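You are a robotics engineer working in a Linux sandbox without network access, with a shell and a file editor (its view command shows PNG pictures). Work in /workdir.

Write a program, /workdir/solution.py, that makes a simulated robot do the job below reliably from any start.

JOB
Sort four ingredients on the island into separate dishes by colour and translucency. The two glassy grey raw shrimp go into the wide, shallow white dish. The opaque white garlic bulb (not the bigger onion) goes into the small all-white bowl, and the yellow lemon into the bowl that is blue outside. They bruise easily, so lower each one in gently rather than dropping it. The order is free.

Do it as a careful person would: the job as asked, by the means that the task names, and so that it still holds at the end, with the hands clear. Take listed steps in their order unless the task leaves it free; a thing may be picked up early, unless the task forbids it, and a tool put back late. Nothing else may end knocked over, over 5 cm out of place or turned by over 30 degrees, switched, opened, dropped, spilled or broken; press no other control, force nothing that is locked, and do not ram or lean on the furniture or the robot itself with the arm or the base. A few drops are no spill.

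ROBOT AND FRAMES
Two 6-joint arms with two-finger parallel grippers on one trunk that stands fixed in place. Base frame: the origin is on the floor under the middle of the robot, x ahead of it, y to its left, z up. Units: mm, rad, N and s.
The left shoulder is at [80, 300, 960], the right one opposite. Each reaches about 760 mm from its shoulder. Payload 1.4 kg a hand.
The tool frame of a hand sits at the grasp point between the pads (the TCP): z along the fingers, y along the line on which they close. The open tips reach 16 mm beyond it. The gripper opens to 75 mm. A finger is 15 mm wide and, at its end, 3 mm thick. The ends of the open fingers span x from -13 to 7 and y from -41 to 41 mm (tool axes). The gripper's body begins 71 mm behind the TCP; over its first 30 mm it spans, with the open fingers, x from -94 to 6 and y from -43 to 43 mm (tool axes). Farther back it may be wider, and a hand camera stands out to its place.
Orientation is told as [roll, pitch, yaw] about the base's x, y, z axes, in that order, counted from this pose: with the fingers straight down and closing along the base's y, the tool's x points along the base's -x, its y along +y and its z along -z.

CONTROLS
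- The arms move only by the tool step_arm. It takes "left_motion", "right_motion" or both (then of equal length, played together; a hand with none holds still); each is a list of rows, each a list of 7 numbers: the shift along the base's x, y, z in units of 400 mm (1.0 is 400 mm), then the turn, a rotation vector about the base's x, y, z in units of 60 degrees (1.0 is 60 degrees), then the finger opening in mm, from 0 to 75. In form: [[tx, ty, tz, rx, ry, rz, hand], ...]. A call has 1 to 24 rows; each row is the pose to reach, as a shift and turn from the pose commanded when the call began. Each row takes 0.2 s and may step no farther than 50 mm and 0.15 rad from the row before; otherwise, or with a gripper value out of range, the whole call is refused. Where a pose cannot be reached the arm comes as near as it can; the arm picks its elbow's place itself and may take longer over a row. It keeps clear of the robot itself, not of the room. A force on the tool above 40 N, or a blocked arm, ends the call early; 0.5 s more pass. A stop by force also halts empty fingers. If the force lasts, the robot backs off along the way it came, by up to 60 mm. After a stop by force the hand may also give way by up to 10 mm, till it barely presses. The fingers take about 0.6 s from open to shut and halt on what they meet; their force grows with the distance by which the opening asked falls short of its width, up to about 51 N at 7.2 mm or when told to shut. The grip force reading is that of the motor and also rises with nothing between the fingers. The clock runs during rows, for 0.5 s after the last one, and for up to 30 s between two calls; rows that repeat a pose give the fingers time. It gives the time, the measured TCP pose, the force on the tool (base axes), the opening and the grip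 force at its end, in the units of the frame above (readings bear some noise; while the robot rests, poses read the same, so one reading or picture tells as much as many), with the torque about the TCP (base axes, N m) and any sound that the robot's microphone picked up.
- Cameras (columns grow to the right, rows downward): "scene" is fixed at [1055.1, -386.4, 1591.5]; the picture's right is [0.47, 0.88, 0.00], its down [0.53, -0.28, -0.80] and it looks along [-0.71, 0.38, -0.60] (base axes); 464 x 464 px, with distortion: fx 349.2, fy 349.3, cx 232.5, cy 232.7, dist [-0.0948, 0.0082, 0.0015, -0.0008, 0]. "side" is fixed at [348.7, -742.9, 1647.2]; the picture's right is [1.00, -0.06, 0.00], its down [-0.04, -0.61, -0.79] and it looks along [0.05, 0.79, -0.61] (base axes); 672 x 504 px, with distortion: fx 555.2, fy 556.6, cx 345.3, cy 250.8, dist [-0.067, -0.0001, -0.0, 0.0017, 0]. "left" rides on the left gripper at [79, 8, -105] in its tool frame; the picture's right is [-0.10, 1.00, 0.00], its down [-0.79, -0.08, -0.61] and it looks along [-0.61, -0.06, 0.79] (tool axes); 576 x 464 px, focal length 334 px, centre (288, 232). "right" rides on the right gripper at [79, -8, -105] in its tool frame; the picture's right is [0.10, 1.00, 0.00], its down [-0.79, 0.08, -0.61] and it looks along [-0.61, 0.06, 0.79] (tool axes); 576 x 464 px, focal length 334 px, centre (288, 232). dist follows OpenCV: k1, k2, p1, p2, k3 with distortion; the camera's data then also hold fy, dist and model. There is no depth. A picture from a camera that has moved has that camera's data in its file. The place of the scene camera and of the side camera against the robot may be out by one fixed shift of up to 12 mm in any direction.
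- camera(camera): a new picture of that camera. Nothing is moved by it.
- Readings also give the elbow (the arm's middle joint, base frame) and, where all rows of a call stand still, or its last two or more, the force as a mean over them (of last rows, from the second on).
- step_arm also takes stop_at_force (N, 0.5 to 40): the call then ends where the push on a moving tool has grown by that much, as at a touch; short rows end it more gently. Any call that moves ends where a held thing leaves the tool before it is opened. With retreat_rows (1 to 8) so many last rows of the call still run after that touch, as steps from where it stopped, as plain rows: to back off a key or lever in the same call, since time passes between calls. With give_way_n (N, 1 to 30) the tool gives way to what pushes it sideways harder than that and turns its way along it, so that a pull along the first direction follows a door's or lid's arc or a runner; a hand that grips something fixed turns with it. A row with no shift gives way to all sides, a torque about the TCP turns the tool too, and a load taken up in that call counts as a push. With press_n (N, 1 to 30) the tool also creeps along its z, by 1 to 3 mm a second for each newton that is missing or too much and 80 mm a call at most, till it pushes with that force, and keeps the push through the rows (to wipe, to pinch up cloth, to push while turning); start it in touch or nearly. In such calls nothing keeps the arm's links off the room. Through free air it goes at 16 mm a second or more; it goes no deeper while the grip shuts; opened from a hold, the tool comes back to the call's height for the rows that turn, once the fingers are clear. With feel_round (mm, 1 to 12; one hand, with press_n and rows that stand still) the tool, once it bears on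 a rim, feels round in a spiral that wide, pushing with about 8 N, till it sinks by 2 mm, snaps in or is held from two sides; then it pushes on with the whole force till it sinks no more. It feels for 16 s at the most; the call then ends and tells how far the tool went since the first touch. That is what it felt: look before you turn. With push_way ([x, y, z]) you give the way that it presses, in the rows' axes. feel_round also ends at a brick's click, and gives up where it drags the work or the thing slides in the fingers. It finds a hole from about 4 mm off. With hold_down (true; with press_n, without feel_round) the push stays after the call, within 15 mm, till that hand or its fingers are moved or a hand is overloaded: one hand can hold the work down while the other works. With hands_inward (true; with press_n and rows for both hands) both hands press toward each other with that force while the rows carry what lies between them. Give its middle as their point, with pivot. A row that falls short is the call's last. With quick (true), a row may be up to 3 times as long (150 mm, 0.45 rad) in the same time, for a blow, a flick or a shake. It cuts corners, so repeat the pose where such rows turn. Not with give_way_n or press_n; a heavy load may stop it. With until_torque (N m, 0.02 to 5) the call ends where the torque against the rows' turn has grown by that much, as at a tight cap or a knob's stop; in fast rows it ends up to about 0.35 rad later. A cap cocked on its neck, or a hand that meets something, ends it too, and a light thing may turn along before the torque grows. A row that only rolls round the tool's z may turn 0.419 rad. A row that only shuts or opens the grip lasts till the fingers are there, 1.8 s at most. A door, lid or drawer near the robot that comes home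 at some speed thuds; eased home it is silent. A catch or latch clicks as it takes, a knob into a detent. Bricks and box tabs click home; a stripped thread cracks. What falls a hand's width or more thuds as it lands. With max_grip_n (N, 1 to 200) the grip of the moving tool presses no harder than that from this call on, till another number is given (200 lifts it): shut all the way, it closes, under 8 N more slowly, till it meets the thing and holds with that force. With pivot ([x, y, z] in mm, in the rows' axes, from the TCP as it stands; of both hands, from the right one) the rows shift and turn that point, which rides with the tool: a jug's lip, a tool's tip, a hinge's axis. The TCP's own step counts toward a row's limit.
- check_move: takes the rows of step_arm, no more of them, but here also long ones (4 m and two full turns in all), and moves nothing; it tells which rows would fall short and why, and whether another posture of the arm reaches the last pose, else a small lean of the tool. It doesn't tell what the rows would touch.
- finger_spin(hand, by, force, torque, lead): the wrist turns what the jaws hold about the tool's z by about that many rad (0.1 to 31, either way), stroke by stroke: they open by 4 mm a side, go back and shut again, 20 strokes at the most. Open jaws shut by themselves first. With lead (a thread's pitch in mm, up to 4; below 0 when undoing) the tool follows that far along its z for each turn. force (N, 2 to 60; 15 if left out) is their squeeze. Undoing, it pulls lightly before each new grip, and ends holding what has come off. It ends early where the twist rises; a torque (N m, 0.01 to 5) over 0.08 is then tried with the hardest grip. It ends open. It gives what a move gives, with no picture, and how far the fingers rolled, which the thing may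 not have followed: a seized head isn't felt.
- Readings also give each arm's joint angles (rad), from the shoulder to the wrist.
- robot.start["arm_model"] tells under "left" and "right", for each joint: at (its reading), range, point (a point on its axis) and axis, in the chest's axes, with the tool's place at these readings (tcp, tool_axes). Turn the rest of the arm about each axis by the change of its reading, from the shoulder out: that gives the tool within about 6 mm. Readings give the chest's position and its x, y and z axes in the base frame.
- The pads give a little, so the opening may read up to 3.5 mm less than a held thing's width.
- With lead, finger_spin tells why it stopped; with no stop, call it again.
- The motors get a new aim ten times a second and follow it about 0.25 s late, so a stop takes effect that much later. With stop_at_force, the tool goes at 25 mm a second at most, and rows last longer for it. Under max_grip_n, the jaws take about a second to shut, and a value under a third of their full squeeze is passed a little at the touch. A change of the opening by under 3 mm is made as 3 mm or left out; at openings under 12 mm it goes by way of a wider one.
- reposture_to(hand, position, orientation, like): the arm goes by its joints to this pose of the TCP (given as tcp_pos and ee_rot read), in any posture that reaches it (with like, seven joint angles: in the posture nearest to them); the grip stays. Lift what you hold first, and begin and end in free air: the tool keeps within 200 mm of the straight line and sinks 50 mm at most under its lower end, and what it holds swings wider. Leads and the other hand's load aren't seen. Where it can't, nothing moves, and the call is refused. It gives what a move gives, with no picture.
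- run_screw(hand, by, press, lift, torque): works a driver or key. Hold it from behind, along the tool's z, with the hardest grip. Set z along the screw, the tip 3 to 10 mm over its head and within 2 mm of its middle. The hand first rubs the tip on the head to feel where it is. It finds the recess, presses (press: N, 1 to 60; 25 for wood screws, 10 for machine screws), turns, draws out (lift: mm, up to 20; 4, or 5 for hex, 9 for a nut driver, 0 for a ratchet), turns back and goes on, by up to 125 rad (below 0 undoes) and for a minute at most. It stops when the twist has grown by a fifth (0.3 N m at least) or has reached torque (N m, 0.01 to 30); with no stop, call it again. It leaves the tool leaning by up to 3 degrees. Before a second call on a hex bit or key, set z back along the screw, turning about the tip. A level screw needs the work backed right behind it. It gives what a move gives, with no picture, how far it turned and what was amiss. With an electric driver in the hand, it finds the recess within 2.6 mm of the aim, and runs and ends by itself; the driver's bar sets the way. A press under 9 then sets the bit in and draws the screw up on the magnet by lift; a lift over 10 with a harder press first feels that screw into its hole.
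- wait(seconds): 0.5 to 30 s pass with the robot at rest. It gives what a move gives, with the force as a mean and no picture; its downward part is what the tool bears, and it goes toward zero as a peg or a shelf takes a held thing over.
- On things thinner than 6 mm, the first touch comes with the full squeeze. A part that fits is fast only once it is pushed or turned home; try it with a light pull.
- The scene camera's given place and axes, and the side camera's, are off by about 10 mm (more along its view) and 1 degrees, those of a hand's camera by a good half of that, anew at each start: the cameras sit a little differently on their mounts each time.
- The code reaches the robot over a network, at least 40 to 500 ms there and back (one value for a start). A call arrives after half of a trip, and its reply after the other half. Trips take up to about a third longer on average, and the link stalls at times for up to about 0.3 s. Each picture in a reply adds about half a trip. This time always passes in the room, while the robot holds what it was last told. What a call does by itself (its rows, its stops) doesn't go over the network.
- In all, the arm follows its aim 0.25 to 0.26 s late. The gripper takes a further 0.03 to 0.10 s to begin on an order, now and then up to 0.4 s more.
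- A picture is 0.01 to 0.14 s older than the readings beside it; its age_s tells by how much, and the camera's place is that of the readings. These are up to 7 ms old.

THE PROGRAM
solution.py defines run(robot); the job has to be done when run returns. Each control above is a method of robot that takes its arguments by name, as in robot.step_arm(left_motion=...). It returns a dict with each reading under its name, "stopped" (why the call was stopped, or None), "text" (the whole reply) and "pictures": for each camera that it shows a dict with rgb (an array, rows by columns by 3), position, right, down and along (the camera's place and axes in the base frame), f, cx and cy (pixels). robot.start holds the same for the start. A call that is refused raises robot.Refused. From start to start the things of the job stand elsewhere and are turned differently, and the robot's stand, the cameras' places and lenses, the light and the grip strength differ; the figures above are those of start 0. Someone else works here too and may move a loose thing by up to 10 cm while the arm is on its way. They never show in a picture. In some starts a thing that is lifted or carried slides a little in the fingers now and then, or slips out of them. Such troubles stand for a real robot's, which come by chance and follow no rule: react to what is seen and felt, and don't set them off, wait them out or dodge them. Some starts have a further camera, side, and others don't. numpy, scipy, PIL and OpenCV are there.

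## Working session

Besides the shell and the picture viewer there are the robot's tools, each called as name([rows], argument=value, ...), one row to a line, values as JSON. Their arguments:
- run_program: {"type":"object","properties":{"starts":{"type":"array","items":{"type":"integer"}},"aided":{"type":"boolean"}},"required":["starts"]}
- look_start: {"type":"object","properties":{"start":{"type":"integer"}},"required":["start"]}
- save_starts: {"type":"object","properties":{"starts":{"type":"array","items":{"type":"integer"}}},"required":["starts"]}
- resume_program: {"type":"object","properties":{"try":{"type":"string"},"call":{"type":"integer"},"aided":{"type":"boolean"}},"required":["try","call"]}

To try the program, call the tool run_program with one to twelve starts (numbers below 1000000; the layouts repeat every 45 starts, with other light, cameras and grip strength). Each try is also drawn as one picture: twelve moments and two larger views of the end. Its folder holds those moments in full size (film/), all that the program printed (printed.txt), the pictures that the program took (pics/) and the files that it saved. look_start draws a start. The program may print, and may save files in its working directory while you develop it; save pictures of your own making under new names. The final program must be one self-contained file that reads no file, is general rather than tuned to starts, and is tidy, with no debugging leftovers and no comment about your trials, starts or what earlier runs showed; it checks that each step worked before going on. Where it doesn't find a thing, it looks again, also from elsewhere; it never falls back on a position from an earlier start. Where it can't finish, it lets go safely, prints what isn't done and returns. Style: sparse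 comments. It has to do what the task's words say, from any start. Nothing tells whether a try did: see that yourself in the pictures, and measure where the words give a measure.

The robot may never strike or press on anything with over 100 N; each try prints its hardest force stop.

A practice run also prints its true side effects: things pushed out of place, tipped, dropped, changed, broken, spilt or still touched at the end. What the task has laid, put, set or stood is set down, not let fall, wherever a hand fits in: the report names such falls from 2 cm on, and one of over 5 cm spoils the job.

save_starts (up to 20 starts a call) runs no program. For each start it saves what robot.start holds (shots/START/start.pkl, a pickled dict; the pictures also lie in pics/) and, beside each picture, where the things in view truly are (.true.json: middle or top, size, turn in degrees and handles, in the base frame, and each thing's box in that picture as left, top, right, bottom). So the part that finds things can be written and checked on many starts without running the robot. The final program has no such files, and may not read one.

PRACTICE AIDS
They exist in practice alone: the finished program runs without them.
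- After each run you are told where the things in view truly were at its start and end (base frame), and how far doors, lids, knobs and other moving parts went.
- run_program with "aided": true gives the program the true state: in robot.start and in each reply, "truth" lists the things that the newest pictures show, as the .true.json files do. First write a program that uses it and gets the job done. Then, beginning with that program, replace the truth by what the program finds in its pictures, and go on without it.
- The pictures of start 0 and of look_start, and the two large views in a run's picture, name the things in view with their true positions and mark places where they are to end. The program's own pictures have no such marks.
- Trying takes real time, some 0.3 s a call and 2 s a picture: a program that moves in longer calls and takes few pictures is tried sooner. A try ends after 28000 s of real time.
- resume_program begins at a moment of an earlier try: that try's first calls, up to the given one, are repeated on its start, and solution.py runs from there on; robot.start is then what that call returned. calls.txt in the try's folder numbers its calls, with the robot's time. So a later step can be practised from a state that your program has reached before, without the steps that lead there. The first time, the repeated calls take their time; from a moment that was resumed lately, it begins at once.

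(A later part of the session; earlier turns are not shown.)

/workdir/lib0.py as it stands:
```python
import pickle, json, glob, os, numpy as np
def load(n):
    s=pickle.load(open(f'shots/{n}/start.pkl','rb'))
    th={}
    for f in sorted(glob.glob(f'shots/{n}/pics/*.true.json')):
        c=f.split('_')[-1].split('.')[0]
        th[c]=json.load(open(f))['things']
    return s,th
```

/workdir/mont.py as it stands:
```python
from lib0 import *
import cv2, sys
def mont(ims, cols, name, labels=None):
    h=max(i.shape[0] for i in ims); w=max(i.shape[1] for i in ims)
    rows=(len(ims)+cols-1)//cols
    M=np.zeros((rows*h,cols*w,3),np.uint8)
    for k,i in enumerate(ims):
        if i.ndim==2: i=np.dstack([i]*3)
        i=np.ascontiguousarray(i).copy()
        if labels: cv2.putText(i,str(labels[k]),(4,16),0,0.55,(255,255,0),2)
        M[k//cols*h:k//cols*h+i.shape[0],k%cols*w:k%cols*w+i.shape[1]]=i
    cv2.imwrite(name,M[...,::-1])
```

resume_program(try="031_start119", call=95)

```text
start 119: the program ran to its end; ended at 170 s after 0 calls; force stops 0; side effects: none; picture: runs/035_start119/film.png
truly, at the start (base frame, mm): garlic bulb middle [459.0, -220.0, 936.0], turned 147.0 degrees; cereal bowl middle [661.0, -317.0, 944.0], turned -95.0 degrees; lemon middle [430.0, 381.0, 938.0], turned 50.0 degrees; cereal bowl middle [758.0, 156.0, 944.0], turned 17.0 degrees; peeled shrimp middle [407.0, -305.0, 916.0], turned 108.0 degrees; shrimp dish middle [520.0, 0.0, 932.0], turned 180.0 degrees; peeled shrimp middle [453.0, 156.0, 916.0], turned -133.0 degrees; oregano jar middle [540.0, -480.0, 960.0], turned 90.0 degrees; lid middle [540.0, -480.0, 1004.0], turned 90.0 degrees; paprika jar middle [510.0, -550.0, 960.0], turned 90.0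 degrees; lid middle [510.0, -550.0, 1004.0], turned 90.0 degrees; salt shaker middle [530.0, -620.0, 954.0], turned 90.0 degrees; pepper mill middle [480.0, -700.0, 1000.0], turned 90.0 degrees
truly, at the end (base frame, mm): garlic bulb middle [676.0, -317.0, 945.0], turned 131.0 degrees; cereal bowl middle [661.0, -317.0, 944.0], turned -95.0 degrees; lemon middle [765.0, 148.0, 946.0], turned -9.0 degrees; cereal bowl middle [758.0, 156.0, 944.0], turned 17.0 degrees; peeled shrimp middle [407.0, -305.0, 916.0], turned 108.0 degrees; shrimp dish middle [506.0, -71.0, 932.0], turned 179.0 degrees; peeled shrimp middle [450.0, 156.0, 916.0], turned -135.0 degrees; lid middle [540.0, -480.0, 1004.0], turned 90.0 degrees; lid middle [510.0, -550.0, 1004.0], turned 90.0 degrees; oregano jar middle [540.0, -480.0, 960.0], turned 90.0 degrees; paprika jar middle [510.0, -550.0, 960.0], turned 90.0 degrees; salt shaker middle [530.0, -620.0, 954.0], turned 90.0 degrees; pepper mill middle [480.0, -700.0, 1000.0], turned 90.0 degrees
clock: 170.3
left_tcp_pos: [451.4, 140.7, 959.9]
left_ee_rot: [-0.033, -0.194, 0.395]
left_ft_force: [-4.1, 2.3, -2.3]
left_mean force: [-4.77, 2.29, -2.2]
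left_wrist_torque: [0.0, -0.03, -0.05]
left_finger_gap: 25.5
left_grasp_force: 0.0
left_joint angles: [0.36, 0.574, 0.0, 1.147, 1.257, 1.679, 0.74]
left_elbow: [212.9, 242.9, 1182.2]
right_tcp_pos: [272.1, -344.8, 1083.1]
right_ee_rot: [-0.019, -0.396, 0.025]
right_ft_force: [1.8, 0.4, 0.7]
right_mean force: [1.55, 0.51, 1.54]
right_wrist_torque: [-0.03, -0.06, -0.04]
right_finger_gap: 75.0
right_grasp_force: 0.1
right_joint angles: [-0.22, -0.314, 0.0, 1.67, 1.396, 1.496, -0.225]
right_elbow: [-0.1, -286.9, 1211.1]
left joints allow a turn about the tool's z of: [2.967, -1.222]
chest position: [-0.1, -0.0, 959.9]
chest axes: [[1.0, 0.0, 0.0], [0.0, 1.0, 0.0], [0.0, 0.0, 1.0]]
```

resume_program(try="031_start119", call=94)

```text
start 119: the program ran to its end; ended at 169 s after 0 calls; force stops 0; side effects: shrimp is still touched; picture: runs/036_start119/film.png
truly, at the start (base frame, mm): garlic bulb middle [459.0, -220.0, 936.0], turned 147.0 degrees; cereal bowl middle [661.0, -317.0, 944.0], turned -95.0 degrees; lemon middle [430.0, 381.0, 938.0], turned 50.0 degrees; cereal bowl middle [758.0, 156.0, 944.0], turned 17.0 degrees; peeled shrimp middle [407.0, -305.0, 916.0], turned 108.0 degrees; shrimp dish middle [520.0, 0.0, 932.0], turned 180.0 degrees; peeled shrimp middle [453.0, 156.0, 916.0], turned -133.0 degrees; oregano jar middle [540.0, -480.0, 960.0], turned 90.0 degrees; lid middle [540.0, -480.0, 1004.0], turned 90.0 degrees; paprika jar middle [510.0, -550.0, 960.0], turned 90.0 degrees; lid middle [510.0, -550.0, 1004.0], turned 90.0 degrees; salt shaker middle [530.0, -620.0, 954.0], turned 90.0 degrees; pepper mill middle [480.0, -700.0, 1000.0], turned 90.0 degrees
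truly, at the end (base frame, mm): garlic bulb middle [676.0, -317.0, 945.0], turned 131.0 degrees; cereal bowl middle [661.0, -317.0, 944.0], turned -95.0 degrees; lemon middle [765.0, 148.0, 946.0], turned -9.0 degrees; cereal bowl middle [758.0, 156.0, 944.0], turned 17.0 degrees; peeled shrimp middle [407.0, -305.0, 916.0], turned 108.0 degrees; shrimp dish middle [506.0, -71.0, 932.0], turned 179.0 degrees; peeled shrimp middle [451.0, 156.0, 946.0], turned -136.0 degrees; lid middle [540.0, -480.0, 1004.0], turned 90.0 degrees; lid middle [510.0, -550.0, 1004.0], turned 90.0 degrees; oregano jar middle [540.0, -480.0, 960.0], turned 90.0 degrees; paprika jar middle [510.0, -550.0, 960.0], turned 90.0 degrees; salt shaker middle [530.0, -620.0, 954.0], turned 90.0 degrees; pepper mill middle [480.0, -700.0, 1000.0], turned 90.0 degrees
clock: 168.8
left_tcp_pos: [451.7, 140.8, 959.3]
left_ee_rot: [-0.033, -0.196, 0.388]
left_ft_force: [-3.9, 2.2, -2.4]
left_wrist_torque: [-0.02, -0.06, 0.0]
left_finger_gap: 16.5
left_grasp_force: 8.0
left_joint angles: [0.36, 0.574, 0.0, 1.148, 1.251, 1.679, 0.733]
left_elbow: [213.0, 243.0, 1182.0]
right_tcp_pos: [272.2, -344.8, 1083.3]
right_ee_rot: [-0.019, -0.396, 0.025]
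right_ft_force: [1.8, 0.3, 1.8]
right_wrist_torque: [-0.02, -0.03, -0.07]
right_finger_gap: 75.0
right_grasp_force: 0.0
right_joint angles: [-0.22, -0.314, 0.0, 1.67, 1.396, 1.496, -0.225]
right_elbow: [0.0, -287.0, 1211.0]
left joints allow a turn about the tool's z of: [2.967, -1.222]
chest position: [-0.1, -0.0, 959.9]
chest axes: [[1.0, 0.0, 0.0], [0.0, 1.0, 0.0], [0.0, 0.0, 1.0]]
```

```bash
cd /workdir; cp final_v5.py solution.py
```

```text
(no output)
```

```bash
cd /workdir; cmp solution.py final_v5.py && echo same
```

```text
same
```

run_program(starts=[120,121,122,123,124,125,126,127,128,129,130,131])

```text
start 120: the program ran to its end; ended at 285 s after 124 calls; force stops 0; side effects: none; picture: runs/037_start120/film.png
truly, at the start (base frame, mm): garlic bulb middle [420.0, -314.0, 936.0], turned -112.0 degrees; cereal bowl middle [613.0, -160.0, 944.0], turned 171.0 degrees; lemon middle [460.0, 423.0, 938.0], turned -180.0 degrees; cereal bowl middle [659.0, 275.0, 944.0], turned 18.0 degrees; peeled shrimp middle [422.0, -135.0, 916.0], turned -42.0 degrees; shrimp dish middle [520.0, 50.0, 932.0], turned 180.0 degrees; peeled shrimp middle [465.0, 354.0, 916.0], turned -172.0 degrees; paprika jar middle [510.0, -500.0, 960.0], turned 90.0 degrees; lid middle [510.0, -500.0, 1004.0], turned 90.0 degrees; oregano jar middle [540.0, -430.0, 960.0], turned 90.0 degrees; salt shaker middle [530.0, -570.0, 954.0], turned 90.0 degrees; lid middle [540.0, -430.0, 1004.0], turned 90.0 degrees; pepper mill middle [480.0, -650.0, 1000.0], turned 90.0 degrees; hot sauce bottle middle [500.0, -750.0, 1001.0], turned 90.0 degrees; lid middle [500.0, -750.0, 1087.0], turned 90.0 degrees
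truly, at the end (base frame, mm): garlic bulb middle [625.0, -157.0, 944.0], turned -98.0 degrees; cereal bowl middle [613.0, -160.0, 944.0], turned 171.0 degrees; lemon middle [661.0, 269.0, 947.0], turned 177.0 degrees; cereal bowl middle [659.0, 275.0, 944.0], turned 18.0 degrees; peeled shrimp middle [505.0, 10.0, 921.0], turned -81.0 degrees; shrimp dish middle [520.0, 50.0, 932.0], turned 180.0 degrees; peeled shrimp middle [499.0, 89.0, 921.0], turned 175.0 degrees; lid middle [540.0, -430.0, 1004.0], turned 90.0 degrees; lid middle [510.0, -500.0, 1004.0], turned 90.0 degrees; oregano jar middle [540.0, -430.0, 960.0], turned 90.0 degrees; paprika jar middle [510.0, -500.0, 960.0], turned 90.0 degrees; salt shaker middle [530.0, -570.0, 954.0], turned 90.0 degrees; pepper mill middle [480.0, -650.0, 1000.0], turned 90.0 degrees
truly, parts that move: kitchen timer's dial turns from 0 (shut) to 355 (open) degrees: 0 at the start, 0 to 0 on the way, 0 at the end; heat dial turns from 0 (shut) to 180 (open) degrees: 0 at the start, 0 to 0 on the way, 0 at the end

start 121: the program ran to its end; ended at 285 s after 133 calls; force stops 0; side effects: none; picture: runs/037_start121/film.png
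truly, at the start (base frame, mm): garlic bulb middle [498.0, -363.0, 936.0], turned 144.0 degrees; cereal bowl middle [709.0, -259.0, 944.0], turned -73.0 degrees; lemon middle [497.0, 405.0, 938.0], turned -28.0 degrees; cereal bowl middle [709.0, 241.0, 944.0], turned 162.0 degrees; peeled shrimp middle [479.0, -239.0, 916.0], turned -13.0 degrees; shrimp dish middle [538.0, -5.0, 932.0], turned 177.0 degrees; peeled shrimp middle [484.0, 249.0, 916.0], turned -173.0 degrees; paprika jar middle [560.0, -550.0, 960.0], turned 90.0 degrees; lid middle [560.0, -550.0, 1004.0], turned 90.0 degrees; salt shaker middle [580.0, -620.0, 954.0], turned 90.0 degrees; oregano jar middle [590.0, -480.0, 960.0], turned 90.0 degrees; pepper mill middle [530.0, -700.0, 1000.0], turned 90.0 degrees; lid middle [590.0, -480.0, 1004.0], turned 90.0 degrees; hot sauce bottle middle [550.0, -800.0, 1001.0], turned 90.0 degrees; lid middle [550.0, -800.0, 1087.0], turned 90.0 degrees
truly, at the end (base frame, mm): garlic bulb middle [728.0, -255.0, 946.0], turned 151.0 degrees; cereal bowl middle [709.0, -259.0, 944.0], turned -73.0 degrees; lemon middle [724.0, 237.0, 948.0], turned -5.0 degrees; cereal bowl middle [709.0, 241.0, 944.0], turned 162.0 degrees; peeled shrimp middle [527.0, -46.0, 921.0], turned 74.0 degrees; shrimp dish middle [538.0, -5.0, 932.0], turned 177.0 degrees; peeled shrimp middle [496.0, 37.0, 921.0], turned 175.0 degrees; lid middle [590.0, -480.0, 1004.0], turned 90.0 degrees; lid middle [560.0, -550.0, 1004.0], turned 90.0 degrees; oregano jar middle [590.0, -480.0, 960.0], turned 90.0 degrees; paprika jar middle [560.0, -550.0, 960.0], turned 90.0 degrees; salt shaker middle [580.0, -620.0, 954.0], turned 90.0 degrees
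truly, parts that move: kitchen timer's dial turns from 0 (shut) to 355 (open) degrees: 0 at the start, 0 to 0 on the way, 0 at the end; heat dial turns from 0 (shut) to 180 (open) degrees: 0 at the start, 0 to 0 on the way, 0 at the end

start 122: the program ran to its end; ended at 248 s after 126 calls; force stops 0; side effects: none; picture: runs/037_start122/film.png
truly, at the start (base frame, mm): garlic bulb middle [410.0, -415.0, 936.0], turned 50.0 degrees; cereal bowl middle [615.0, -319.0, 944.0], turned 150.0 degrees; lemon middle [405.0, 262.0, 938.0], turned 104.0 degrees; cereal bowl middle [703.0, 187.0, 944.0], turned 119.0 degrees; peeled shrimp middle [376.0, -226.0, 916.0], turned 108.0 degrees; shrimp dish middle [561.0, -78.0, 932.0], turned 5.0 degrees; peeled shrimp middle [381.0, 96.0, 916.0], turned 165.0 degrees; lid middle [490.0, -530.0, 1004.0], turned 90.0 degrees; lid middle [460.0, -600.0, 1004.0], turned 90.0 degrees; oregano jar middle [490.0, -530.0, 960.0], turned 90.0 degrees; paprika jar middle [460.0, -600.0, 960.0], turned 90.0 degrees; salt shaker middle [480.0, -670.0, 954.0], turned 90.0 degrees; pepper mill middle [430.0, -750.0, 1000.0], turned 90.0 degrees; bamboo chopping board middle [621.0, 522.0, 915.0], turned 93.0 degrees; hot sauce bottle middle [450.0, -850.0, 1001.0], turned 90.0 degrees; lid middle [450.0, -850.0, 1087.0], turned 90.0 degrees
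truly, at the end (base frame, mm): garlic bulb middle [626.0, -315.0, 944.0], turned 67.0 degrees; cereal bowl middle [615.0, -319.0, 944.0], turned 150.0 degrees; lemon middle [723.0, 179.0, 950.0], turned 172.0 degrees; cereal bowl middle [703.0, 187.0, 944.0], turned 118.0 degrees; peeled shrimp middle [543.0, -121.0, 921.0], turned 96.0 degrees; shrimp dish middle [561.0, -78.0, 932.0], turned 5.0 degrees; peeled shrimp middle [547.0, -44.0, 921.0], turned 172.0 degrees; lid middle [490.0, -530.0, 1004.0], turned 90.0 degrees; oregano jar middle [490.0, -530.0, 960.0], turned 90.0 degrees; lid middle [460.0, -600.0, 1004.0], turned 90.0 degrees; paprika jar middle [460.0, -600.0, 960.0], turned 90.0 degrees; salt shaker middle [480.0, -670.0, 954.0], turned 90.0 degrees; bamboo chopping board middle [621.0, 522.0, 915.0], turned 93.0 degrees
truly, parts that move: kitchen timer's dial turns from 0 (shut) to 355 (open) degrees: 0 at the start, 0 to 0 on the way, 0 at the end; heat dial turns from 0 (shut) to 180 (open) degrees: 0 at the start, 0 to 0 on the way, 0 at the end

start 123: the program ran to its end; ended at 248 s after 125 calls; force stops 0; side effects: none; picture: runs/037_start123/film.png
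truly, at the start (base frame, mm): garlic bulb middle [456.0, -254.0, 936.0], turned 143.0 degrees; cereal bowl middle [626.0, -236.0, 944.0], turned -61.0 degrees; lemon middle [506.0, 338.0, 938.0], turned -93.0 degrees; cereal bowl middle [693.0, 302.0, 944.0], turned 133.0 degrees; peeled shrimp middle [469.0, -175.0, 916.0], turned 27.0 degrees; shrimp dish middle [520.0, 50.0, 932.0], turned 180.0 degrees; peeled shrimp middle [490.0, 216.0, 916.0], turned -149.0 degrees; oregano jar middle [540.0, -430.0, 960.0], turned 90.0 degrees; paprika jar middle [510.0, -500.0, 960.0], turned 90.0 degrees; lid middle [540.0, -430.0, 1004.0], turned 90.0 degrees; lid middle [510.0, -500.0, 1004.0], turned 90.0 degrees; salt shaker middle [530.0, -570.0, 954.0], turned 90.0 degrees; pepper mill middle [480.0, -650.0, 1000.0], turned 90.0 degrees
truly, at the end (base frame, mm): garlic bulb middle [637.0, -234.0, 944.0], turned 89.0 degrees; cereal bowl middle [626.0, -236.0, 944.0], turned -61.0 degrees; lemon middle [712.0, 300.0, 949.0], turned -8.0 degrees; cereal bowl middle [693.0, 302.0, 944.0], turned 133.0 degrees; peeled shrimp middle [497.0, -62.0, 921.0], turned 48.0 degrees; shrimp dish middle [513.0, -22.0, 932.0], turned 178.0 degrees; peeled shrimp middle [470.0, 15.0, 921.0], turned 177.0 degrees; lid middle [540.0, -430.0, 1004.0], turned 90.0 degrees; lid middle [510.0, -500.0, 1004.0], turned 90.0 degrees; oregano jar middle [540.0, -430.0, 960.0], turned 90.0 degrees; paprika jar middle [510.0, -500.0, 960.0], turned 90.0 degrees; salt shaker middle [530.0, -570.0, 954.0], turned 90.0 degrees; pepper mill middle [480.0, -650.0, 1000.0], turned 90.0 degrees
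truly, parts that move: kitchen timer's dial turns from 0 (shut) to 355 (open) degrees: 0 at the start, 0 to 0 on the way, 0 at the end; heat dial turns from 0 (shut) to 180 (open) degrees: 0 at the start, 0 to 0 on the way, 0 at the end

start 124: the program ran to its end; ended at 237 s after 126 calls; force stops 0; side effects: none; picture: runs/037_start124/film.png
truly, at the start (base frame, mm): garlic bulb middle [358.0, -166.0, 936.0], turned -3.0 degrees; cereal bowl middle [594.0, -157.0, 944.0], turned 130.0 degrees; lemon middle [483.0, 403.0, 938.0], turned 14.0 degrees; cereal bowl middle [738.0, 342.0, 944.0], turned 27.0 degrees; peeled shrimp middle [460.0, -62.0, 916.0], turned 86.0 degrees; shrimp dish middle [441.0, 106.0, 932.0], turned 84.0 degrees; peeled shrimp middle [588.0, 289.0, 916.0], turned -97.0 degrees; lid middle [460.0, -450.0, 1004.0], turned 90.0 degrees; paprika jar middle [460.0, -450.0, 960.0], turned 90.0 degrees; pepper mill middle [430.0, -600.0, 1000.0], turned 90.0 degrees; salt shaker middle [480.0, -520.0, 954.0], turned 90.0 degrees; lid middle [490.0, -380.0, 1004.0], turned 90.0 degrees; oregano jar middle [490.0, -380.0, 960.0], turned 90.0 degrees; hot sauce bottle middle [450.0, -700.0, 1001.0], turned 90.0 degrees; lid middle [450.0, -700.0, 1087.0], turned 90.0 degrees
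truly, at the end (base frame, mm): garlic bulb middle [603.0, -156.0, 944.0], turned -18.0 degrees; cereal bowl middle [594.0, -157.0, 944.0], turned 130.0 degrees; lemon middle [748.0, 337.0, 946.0], turned 8.0 degrees; cereal bowl middle [738.0, 342.0, 944.0], turned 27.0 degrees; peeled shrimp middle [421.0, 59.0, 921.0], turned 107.0 degrees; shrimp dish middle [441.0, 106.0, 932.0], turned 84.0 degrees; peeled shrimp middle [438.0, 143.0, 921.0], turned -153.0 degrees; lid middle [460.0, -450.0, 1004.0], turned 90.0 degrees; lid middle [490.0, -380.0, 1004.0], turned 90.0 degrees; paprika jar middle [460.0, -450.0, 960.0], turned 90.0 degrees; oregano jar middle [490.0, -380.0, 960.0], turned 90.0 degrees; salt shaker middle [480.0, -520.0, 954.0], turned 90.0 degrees; pepper mill middle [430.0, -600.0, 1000.0], turned 90.0 degrees; lid middle [450.0, -700.0, 1087.0], turned 90.0 degrees; hot sauce bottle middle [450.0, -700.0, 1001.0], turned 90.0 degrees
truly, parts that move: heat dial turns from 0 (shut) to 180 (open) degrees: 0 at the start, 0 to 0 on the way, 0 at the end; kitchen timer's dial turns from 0 (shut) to 355 (open) degrees: 0 at the start, 0 to 0 on the way, 0 at the end

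start 125: the program ran to its end; ended at 234 s after 125 calls; force stops 0; side effects: none; picture: runs/037_start125/film.png
truly, at the start (base frame, mm): garlic bulb middle [390.0, -544.0, 936.0], turned 155.0 degrees; cereal bowl middle [562.0, -329.0, 944.0], turned -61.0 degrees; lemon middle [429.0, 181.0, 938.0], turned 14.0 degrees; cereal bowl middle [711.0, 98.0, 944.0], turned 10.0 degrees; peeled shrimp middle [393.0, -321.0, 916.0], turned -94.0 degrees; shrimp dish middle [470.0, -100.0, 932.0], turned 180.0 degrees; peeled shrimp middle [578.0, 123.0, 916.0], turned -119.0 degrees; lid middle [460.0, -650.0, 1004.0], turned 90.0 degrees; lid middle [490.0, -580.0, 1004.0], turned 90.0 degrees; paprika jar middle [460.0, -650.0, 960.0], turned 90.0 degrees; oregano jar middle [490.0, -580.0, 960.0], turned 90.0 degrees; salt shaker middle [480.0, -720.0, 954.0], turned 90.0 degrees; pepper mill middle [430.0, -800.0, 1000.0], turned 90.0 degrees; bamboo chopping board middle [621.0, 472.0, 915.0], turned 93.0 degrees
truly, at the end (base frame, mm): garlic bulb middle [561.0, -327.0, 944.0], turned -178.0 degrees; cereal bowl middle [562.0, -329.0, 944.0], turned -61.0 degrees; lemon middle [712.0, 94.0, 946.0], turned -10.0 degrees; cereal bowl middle [711.0, 98.0, 944.0], turned 10.0 degrees; peeled shrimp middle [451.0, -141.0, 921.0], turned -97.0 degrees; shrimp dish middle [470.0, -100.0, 932.0], turned -180.0 degrees; peeled shrimp middle [470.0, -64.0, 921.0], turned -172.0 degrees; lid middle [490.0, -580.0, 1004.0], turned 90.0 degrees; oregano jar middle [490.0, -580.0, 960.0], turned 90.0 degrees; lid middle [460.0, -650.0, 1004.0], turned 90.0 degrees; paprika jar middle [460.0, -650.0, 960.0], turned 90.0 degrees; bamboo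 chopping board middle [621.0, 472.0, 915.0], turned 93.0 degrees
truly, parts that move: heat dial turns from 0 (shut) to 180 (open) degrees: 0 at the start, 0 to 0 on the way, 0 at the end; kitchen timer's dial turns from 0 (shut) to 355 (open) degrees: 0 at the start, 0 to 0 on the way, 0 at the end

start 126: the program ran to its end; ended at 246 s after 123 calls; force stops 0; side effects: none; picture: runs/037_start126/film.png
truly, at the start (base frame, mm): garlic bulb middle [436.0, -325.0, 936.0], turned -5.0 degrees; cereal bowl middle [605.0, -291.0, 944.0], turned 88.0 degrees; lemon middle [424.0, 235.0, 938.0], turned 158.0 degrees; cereal bowl middle [602.0, 221.0, 944.0], turned 13.0 degrees; peeled shrimp middle [453.0, -200.0, 916.0], turned -21.0 degrees; shrimp dish middle [470.0, -50.0, 932.0], turned 180.0 degrees; peeled shrimp middle [435.0, 120.0, 916.0], turned 159.0 degrees; lid middle [490.0, -530.0, 1004.0], turned 90.0 degrees; lid middle [460.0, -600.0, 1004.0], turned 90.0 degrees; oregano jar middle [490.0, -530.0, 960.0], turned 90.0 degrees; paprika jar middle [460.0, -600.0, 960.0], turned 90.0 degrees; salt shaker middle [480.0, -670.0, 954.0], turned 90.0 degrees; pepper mill middle [430.0, -750.0, 1000.0], turned 90.0 degrees; bamboo chopping board middle [621.0, 522.0, 915.0], turned 93.0 degrees; hot sauce bottle middle [450.0, -850.0, 1001.0], turned 90.0 degrees; lid middle [450.0, -850.0, 1087.0], turned 90.0 degrees
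truly, at the end (base frame, mm): garlic bulb middle [615.0, -289.0, 944.0], turned -4.0 degrees; cereal bowl middle [605.0, -291.0, 944.0], turned 88.0 degrees; lemon middle [601.0, 223.0, 946.0], turned 164.0 degrees; cereal bowl middle [602.0, 221.0, 944.0], turned 13.0 degrees; peeled shrimp middle [475.0, -90.0, 921.0], turned 82.0 degrees; shrimp dish middle [470.0, -50.0, 932.0], turned -180.0 degrees; peeled shrimp middle [450.0, -11.0, 921.0], turned 168.0 degrees; lid middle [490.0, -530.0, 1004.0], turned 90.0 degrees; oregano jar middle [490.0, -530.0, 960.0], turned 90.0 degrees; lid middle [460.0, -600.0, 1004.0], turned 90.0 degrees; paprika jar middle [460.0, -600.0, 960.0], turned 90.0 degrees; salt shaker middle [480.0, -670.0, 954.0], turned 90.0 degrees; bamboo chopping board middle [621.0, 522.0, 915.0], turned 93.0 degrees; pepper mill middle [430.0, -750.0, 1000.0], turned 90.0 degrees
truly, parts that move: heat dial turns from 0 (shut) to 180 (open) degrees: 0 at the start, 0 to 0 on the way, 0 at the end; kitchen timer's dial turns from 0 (shut) to 355 (open) degrees: 0 at the start, 0 to 0 on the way, 0 at the end

start 127: the program ran to its end; ended at 244 s after 128 calls; force stops 0; side effects: none; picture: runs/037_start127/film.png
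truly, at the start (base frame, mm): garlic bulb middle [526.0, -156.0, 936.0], turned 99.0 degrees; cereal bowl middle [716.0, -185.0, 944.0], turned 161.0 degrees; lemon middle [549.0, 415.0, 938.0], turned 34.0 degrees; cereal bowl middle [724.0, 309.0, 944.0], turned 113.0 degrees; peeled shrimp middle [535.0, -261.0, 916.0], turned 135.0 degrees; shrimp dish middle [644.0, 40.0, 932.0], turned -90.0 degrees; peeled shrimp middle [525.0, 274.0, 916.0], turned -120.0 degrees; oregano jar middle [640.0, -430.0, 960.0], turned 90.0 degrees; paprika jar middle [610.0, -500.0, 960.0], turned 90.0 degrees; lid middle [640.0, -430.0, 1004.0], turned 90.0 degrees; lid middle [610.0, -500.0, 1004.0], turned 90.0 degrees; salt shaker middle [630.0, -570.0, 954.0], turned 90.0 degrees; pepper mill middle [580.0, -650.0, 1000.0], turned 90.0 degrees
truly, at the end (base frame, mm): garlic bulb middle [736.0, -181.0, 948.0], turned 78.0 degrees; cereal bowl middle [716.0, -185.0, 944.0], turned 160.0 degrees; lemon middle [741.0, 310.0, 949.0], turned 2.0 degrees; cereal bowl middle [724.0, 309.0, 944.0], turned 113.0 degrees; peeled shrimp middle [624.0, -1.0, 921.0], turned 105.0 degrees; shrimp dish middle [644.0, 40.0, 932.0], turned -90.0 degrees; peeled shrimp middle [624.0, 74.0, 921.0], turned 180.0 degrees; lid middle [610.0, -500.0, 1004.0], turned 90.0 degrees; lid middle [640.0, -430.0, 1004.0], turned 90.0 degrees; paprika jar middle [610.0, -500.0, 960.0], turned 90.0 degrees; oregano jar middle [640.0, -430.0, 960.0], turned 90.0 degrees
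truly, parts that move: kitchen timer's dial turns from 0 (shut) to 355 (open) degrees: 0 at the start, 0 to 0 on the way, 0 at the end; heat dial turns from 0 (shut) to 180 (open) degrees: 0 at the start, 0 to 0 on the way, 0 at the end

start 128: the program ran to its end; ended at 239 s after 132 calls; force stops 0; side effects: none; picture: runs/037_start128/film.png
truly, at the start (base frame, mm): garlic bulb middle [510.0, -322.0, 936.0], turned 0.0 degrees; cereal bowl middle [717.0, -253.0, 944.0], turned -40.0 degrees; lemon middle [484.0, 296.0, 938.0], turned -38.0 degrees; cereal bowl middle [721.0, 208.0, 944.0], turned -5.0 degrees; peeled shrimp middle [472.0, -170.0, 916.0], turned -23.0 degrees; shrimp dish middle [570.0, 0.0, 932.0], turned 180.0 degrees; peeled shrimp middle [496.0, 206.0, 916.0], turned -128.0 degrees; oregano jar middle [590.0, -480.0, 960.0], turned 90.0 degrees; lid middle [590.0, -480.0, 1004.0], turned 90.0 degrees; paprika jar middle [560.0, -550.0, 960.0], turned 90.0 degrees; lid middle [560.0, -550.0, 1004.0], turned 90.0 degrees; salt shaker middle [580.0, -620.0, 954.0], turned 90.0 degrees
truly, at the end (base frame, mm): garlic bulb middle [742.0, -249.0, 949.0], turned 4.0 degrees; cereal bowl middle [717.0, -253.0, 944.0], turned -40.0 degrees; lemon middle [734.0, 199.0, 948.0], turned -10.0 degrees; cereal bowl middle [721.0, 208.0, 944.0], turned -5.0 degrees; peeled shrimp middle [552.0, -40.0, 921.0], turned 41.0 degrees; shrimp dish middle [570.0, 0.0, 932.0], turned 180.0 degrees; peeled shrimp middle [549.0, 35.0, 921.0], turned -160.0 degrees; lid middle [590.0, -480.0, 1004.0], turned 90.0 degrees; lid middle [560.0, -550.0, 1004.0], turned 90.0 degrees; oregano jar middle [590.0, -480.0, 960.0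], turned 90.0 degrees; paprika jar middle [560.0, -550.0, 960.0], turned 90.0 degrees; salt shaker middle [580.0, -620.0, 954.0], turned 90.0 degrees
truly, parts that move: kitchen timer's dial turns from 0 (shut) to 355 (open) degrees: 0 at the start, 0 to 0 on the way, 0 at the end; heat dial turns from 0 (shut) to 180 (open) degrees: 0 at the start, 0 to 0 on the way, 0 at the end

start 129: the program ran to its end; ended at 260 s after 130 calls; force stops 0; side effects: none; picture: runs/037_start129/film.png
truly, at the start (base frame, mm): garlic bulb middle [405.0, -290.0, 936.0], turned 101.0 degrees; cereal bowl middle [552.0, -323.0, 944.0], turned -86.0 degrees; lemon middle [473.0, 287.0, 938.0], turned 117.0 degrees; cereal bowl middle [649.0, 272.0, 944.0], turned 97.0 degrees; peeled shrimp middle [583.0, -183.0, 916.0], turned -142.0 degrees; shrimp dish middle [497.0, -2.0, 932.0], turned 178.0 degrees; peeled shrimp middle [407.0, 155.0, 916.0], turned -87.0 degrees; lid middle [460.0, -550.0, 1004.0], turned 90.0 degrees; paprika jar middle [460.0, -550.0, 960.0], turned 90.0 degrees; lid middle [490.0, -480.0, 1004.0], turned 90.0 degrees; oregano jar middle [490.0, -480.0, 960.0], turned 90.0 degrees; pepper mill middle [430.0, -700.0, 1000.0], turned 90.0 degrees; bamboo chopping board middle [621.0, 572.0, 915.0], turned 93.0 degrees
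truly, at the end (base frame, mm): garlic bulb middle [559.0, -323.0, 944.0], turned 98.0 degrees; cereal bowl middle [552.0, -323.0, 944.0], turned -86.0 degrees; lemon middle [659.0, 269.0, 947.0], turned 171.0 degrees; cereal bowl middle [649.0, 272.0, 944.0], turned 97.0 degrees; peeled shrimp middle [500.0, -43.0, 921.0], turned -86.0 degrees; shrimp dish middle [497.0, -2.0, 932.0], turned 178.0 degrees; peeled shrimp middle [478.0, 35.0, 921.0], turned -168.0 degrees; lid middle [490.0, -480.0, 1004.0], turned 90.0 degrees; oregano jar middle [490.0, -480.0, 960.0], turned 90.0 degrees; lid middle [460.0, -550.0, 1004.0], turned 90.0 degrees; paprika jar middle [460.0, -550.0, 960.0], turned 90.0 degrees; salt shaker middle [480.0, -620.0, 954.0], turned 90.0 degrees; pepper mill middle [430.0, -700.0, 1000.0], turned 90.0 degrees
truly, parts that move: heat dial turns from 0 (shut) to 180 (open) degrees: 0 at the start, 0 to 0 on the way, 0 at the end; kitchen timer's dial turns from 0 (shut) to 355 (open) degrees: 0 at the start, 0 to 0 on the way, 0 at the end

start 130: the program ran to its end; ended at 246 s after 124 calls; force stops 0; side effects: none; picture: runs/037_start130/film.png
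truly, at the start (base frame, mm): garlic bulb middle [390.0, -228.0, 936.0], turned -77.0 degrees; cereal bowl middle [611.0, -157.0, 944.0], turned -41.0 degrees; lemon middle [399.0, 505.0, 938.0], turned -136.0 degrees; cereal bowl middle [705.0, 343.0, 944.0], turned -9.0 degrees; peeled shrimp middle [437.0, -101.0, 916.0], turned -23.0 degrees; shrimp dish middle [499.0, 105.0, 932.0], turned 84.0 degrees; peeled shrimp middle [496.0, 299.0, 916.0], turned -147.0 degrees; lid middle [460.0, -450.0, 1004.0], turned 90.0 degrees; paprika jar middle [460.0, -450.0, 960.0], turned 90.0 degrees; pepper mill middle [430.0, -600.0, 1000.0], turned 90.0 degrees; salt shaker middle [480.0, -520.0, 954.0], turned 90.0 degrees; lid middle [490.0, -380.0, 1004.0], turned 90.0 degrees; oregano jar middle [490.0, -380.0, 960.0], turned 90.0 degrees; hot sauce bottle middle [450.0, -700.0, 1001.0], turned 90.0 degrees
truly, at the end (base frame, mm): garlic bulb middle [614.0, -156.0, 944.0], turned -77.0 degrees; cereal bowl middle [611.0, -157.0, 944.0], turned -41.0 degrees; lemon middle [727.0, 341.0, 951.0], turned -173.0 degrees; cereal bowl middle [705.0, 343.0, 944.0], turned -9.0 degrees; peeled shrimp middle [463.0, 63.0, 921.0], turned 82.0 degrees; shrimp dish middle [499.0, 105.0, 932.0], turned 84.0 degrees; peeled shrimp middle [478.0, 143.0, 921.0], turned 176.0 degrees; lid middle [460.0, -450.0, 1004.0], turned 90.0 degrees; lid middle [490.0, -380.0, 1004.0], turned 90.0 degrees; paprika jar middle [460.0, -450.0, 960.0], turned 90.0 degrees; oregano jar middle [490.0, -380.0, 960.0], turned 90.0 degrees; salt shaker middle [480.0, -520.0, 954.0], turned 90.0 degrees; pepper mill middle [430.0, -600.0, 1000.0], turned 90.0 degrees
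truly, parts that move: heat dial turns from 0 (shut) to 180 (open) degrees: 0 at the start, 0 to 0 on the way, 0 at the end; kitchen timer's dial turns from 0 (shut) to 355 (open) degrees: 0 at the start, 0 to 0 on the way, 0 at the end

start 131: the program ran to its end; ended at 249 s after 130 calls; force stops 0; side effects: none; picture: runs/037_start131/film.png
truly, at the start (base frame, mm): garlic bulb middle [497.0, -519.0, 936.0], turned -167.0 degrees; cereal bowl middle [661.0, -456.0, 944.0], turned 20.0 degrees; lemon middle [449.0, 209.0, 938.0], turned 138.0 degrees; cereal bowl middle [745.0, 53.0, 944.0], turned -78.0 degrees; peeled shrimp middle [507.0, -376.0, 916.0], turned -179.0 degrees; shrimp dish middle [498.0, -128.0, 932.0], turned -165.0 degrees; peeled shrimp middle [591.0, 83.0, 916.0], turned 102.0 degrees; paprika jar middle [510.0, -700.0, 960.0], turned 90.0 degrees; oregano jar middle [540.0, -630.0, 960.0], turned 90.0 degrees; lid middle [510.0, -700.0, 1004.0], turned 90.0 degrees; lid middle [540.0, -630.0, 1004.0], turned 90.0 degrees; salt shaker middle [530.0, -770.0, 954.0], turned 90.0 degrees; pepper mill middle [480.0, -850.0, 1000.0], turned 90.0 degrees; bamboo chopping board middle [671.0, 422.0, 915.0], turned 93.0 degrees; hot sauce bottle middle [500.0, -950.0, 1001.0], turned 90.0 degrees
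truly, at the end (base frame, mm): garlic bulb middle [679.0, -464.0, 947.0], turned -150.0 degrees; cereal bowl middle [661.0, -456.0, 944.0], turned 19.0 degrees; lemon middle [737.0, 42.0, 947.0], turned 156.0 degrees; cereal bowl middle [745.0, 53.0, 944.0], turned -78.0 degrees; peeled shrimp middle [478.0, -169.0, 921.0], turned -125.0 degrees; shrimp dish middle [498.0, -128.0, 932.0], turned -165.0 degrees; peeled shrimp middle [474.0, -85.0, 921.0], turned 25.0 degrees; lid middle [540.0, -630.0, 1004.0], turned 90.0 degrees; oregano jar middle [540.0, -630.0, 960.0], turned 90.0 degrees; lid middle [510.0, -700.0, 1004.0], turned 90.0 degrees; bamboo chopping board middle [671.0, 422.0, 915.0], turned 93.0 degrees
truly, parts that move: kitchen timer's dial turns from 0 (shut) to 355 (open) degrees: 0 at the start, 0 to 0 on the way, 0 at the end; heat dial turns from 0 (shut) to 180 (open) degrees: 0 at the start, 0 to 0 on the way, 0 at the end
```

```bash
cd /workdir; for s in $(seq 120 131); do echo -n "$s printed=$(wc -c < runs/037_start$s/printed.txt) "; awk 'NR>32{printf "%s", ($4=="camera"?"C":".")}' runs/037_start$s/calls.txt; echo; done
python3 - <<'E'
import glob,cv2
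from mont import mont
ims=[];lab=[]
for s in range(120,132):
    im=cv2.imread(f'runs/037_start{s}/film.png')[600:1000,120:520,::-1][130:370]
    ims.append(im.copy());lab.append(str(s))
mont(ims,3,'view/a.png',lab)
E
```

```text
120 printed=0 .C.C.....C..C.......C..C..C......C.C.......C..C.C......C..C......C..C.C........C..C.......C.
121 printed=0 .C..C.......C..C..........C..C..C.......C.C.......C.C..C........C..C.......C..C..C......C..C.......C.
122 printed=0 .C......C..C.......C..C..C.......C.C.......C.C.C..C......C..C........C..C..C.....C.C........C.
123 printed=0 .C.C......C..C........C..C..C.......C..C........C..C.C.....C.C.......C..C.C......C.C.......C.
124 printed=0 ..C......C..C.......C.C..C..C......C..C.........C..C.C.....C..C.......C..C.C......C.C.......C.
125 printed=0 .C......C..C......C..C..C......C.C.....C..C.C..C..C.......C.C.......C..C..C......C.C.......C.
126 printed=0 ..C......C..C.C.......C..C..C......C..C.......C.C.C......C.C.....C..C..C.......C..C......C.
127 printed=0 .C..C.......C..C......C..C..C.......C..C........C.C..C........C..C.....C..C..C......C.C.......C.
128 printed=0 .C..C......C..C...........C..C..C......C..C........C..C..C.....C..C......C..C.C.C.......C.C.......C.
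129 printed=0 .C......C..C...........C..C..C......C.C.C.......C..C..C.......C.C......C..C..C.......C.C........C.
130 printed=0 .C......C..C.......C..C..C......C.C........C..C.C........C..C.......C..C.C.....C..C.......C.
131 printed=0 .C..C........C.C.C.C..C........C..C.C.....C..C.......C.C..C......C.C......C..C..C.....C..C......C.
```

View /workdir/view/a.png

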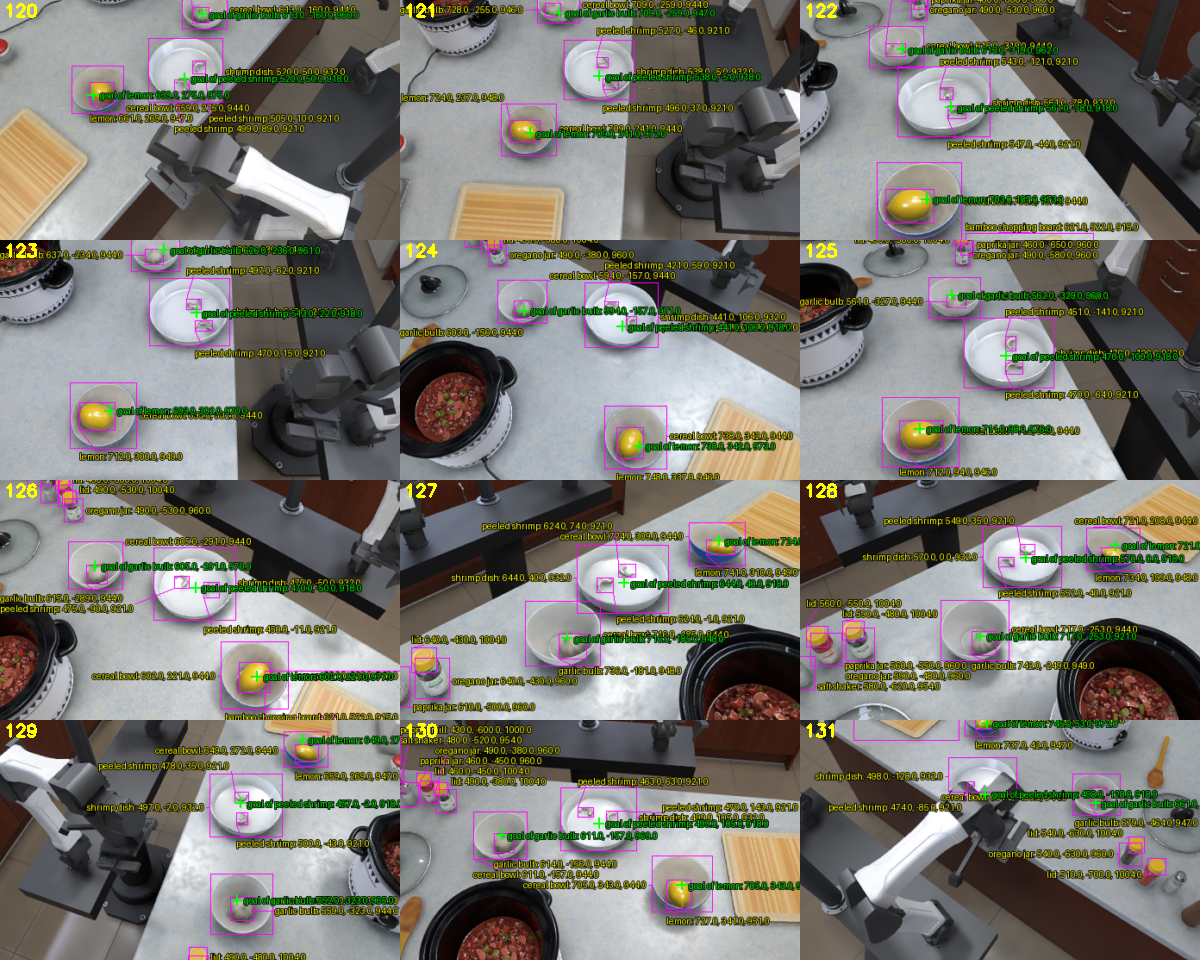

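```bash
cd /workdir; python3 - <<'E'
import glob,cv2
from mont import mont
fs=sorted(glob.glob('runs/037_start123/film/*.png'))[2:]
ims=[cv2.resize(cv2.imread(f)[:,:,::-1],(300,300),interpolation=cv2.INTER_AREA) for f in fs]
mont(ims,5,'view/a.png',[f.split('_')[-1][:-4] for f in fs])
E
cmp solution.py final_v5.py && echo same; python3 -m py_compile solution.py && head -22 solution.py
```

```text
same
"""Sorts two shrimp, a garlic bulb and a lemon into their dishes.

The hand cameras are located by matching the counter's speckles from picture to
picture, which also calibrates the arms. Each ingredient is then found, gripped,
lowered into its dish and checked there.
"""
from dataclasses import dataclass, field

import cv2
import numpy as np
from scipy.optimize import least_squares
from scipy.spatial.transform import Rotation

HANDS = {"left": 1, "right": -1}
COUNTER = 910.0
AREA = np.array([[240.0, -800.0], [960.0, 800.0]])
DOWN = np.diag([-1.0, 1.0, -1.0])
UP = np.array([0.0, 0.0, 1.0])
JOINTS = [0, 1, 3, 4, 5, 6]
TIPS = np.array([[4.0, -39.6, 16.0], [4.0, 39.6, 16.0]])

# An arm's unknowns and their spread: joint zeros, sag, camera shift and turn, shoulder shift.
```

View /workdir/view/a.png

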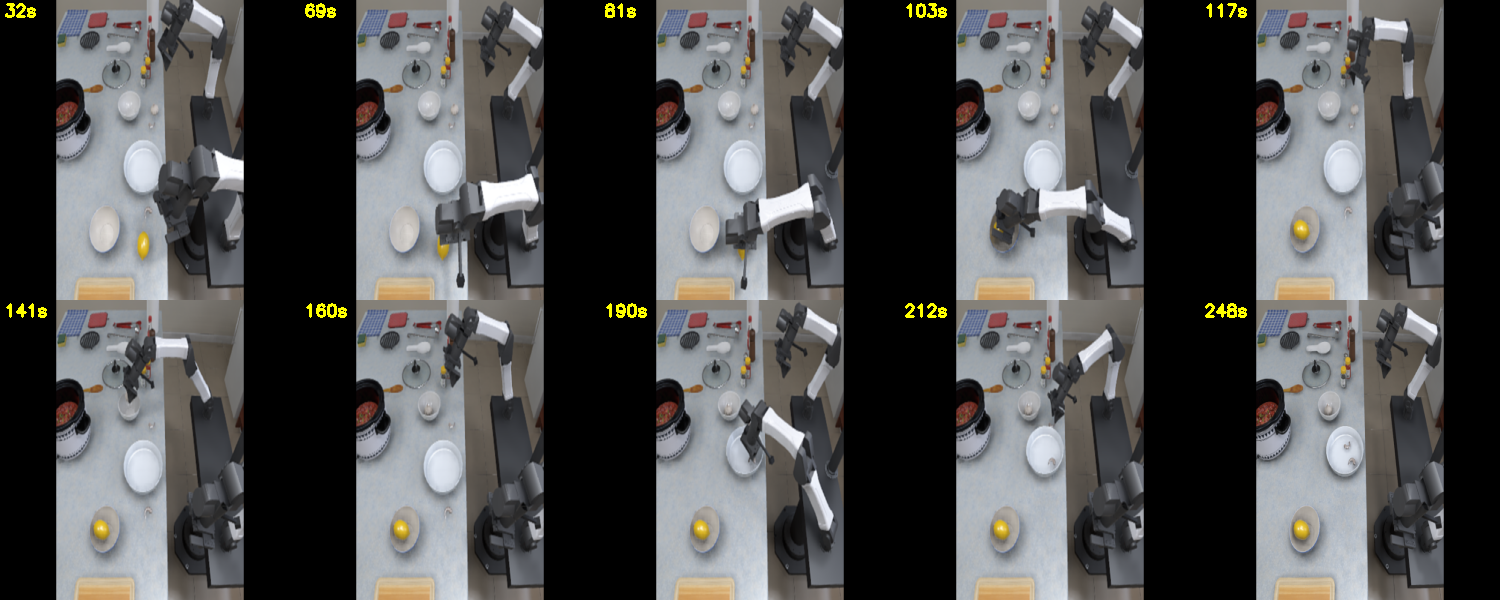

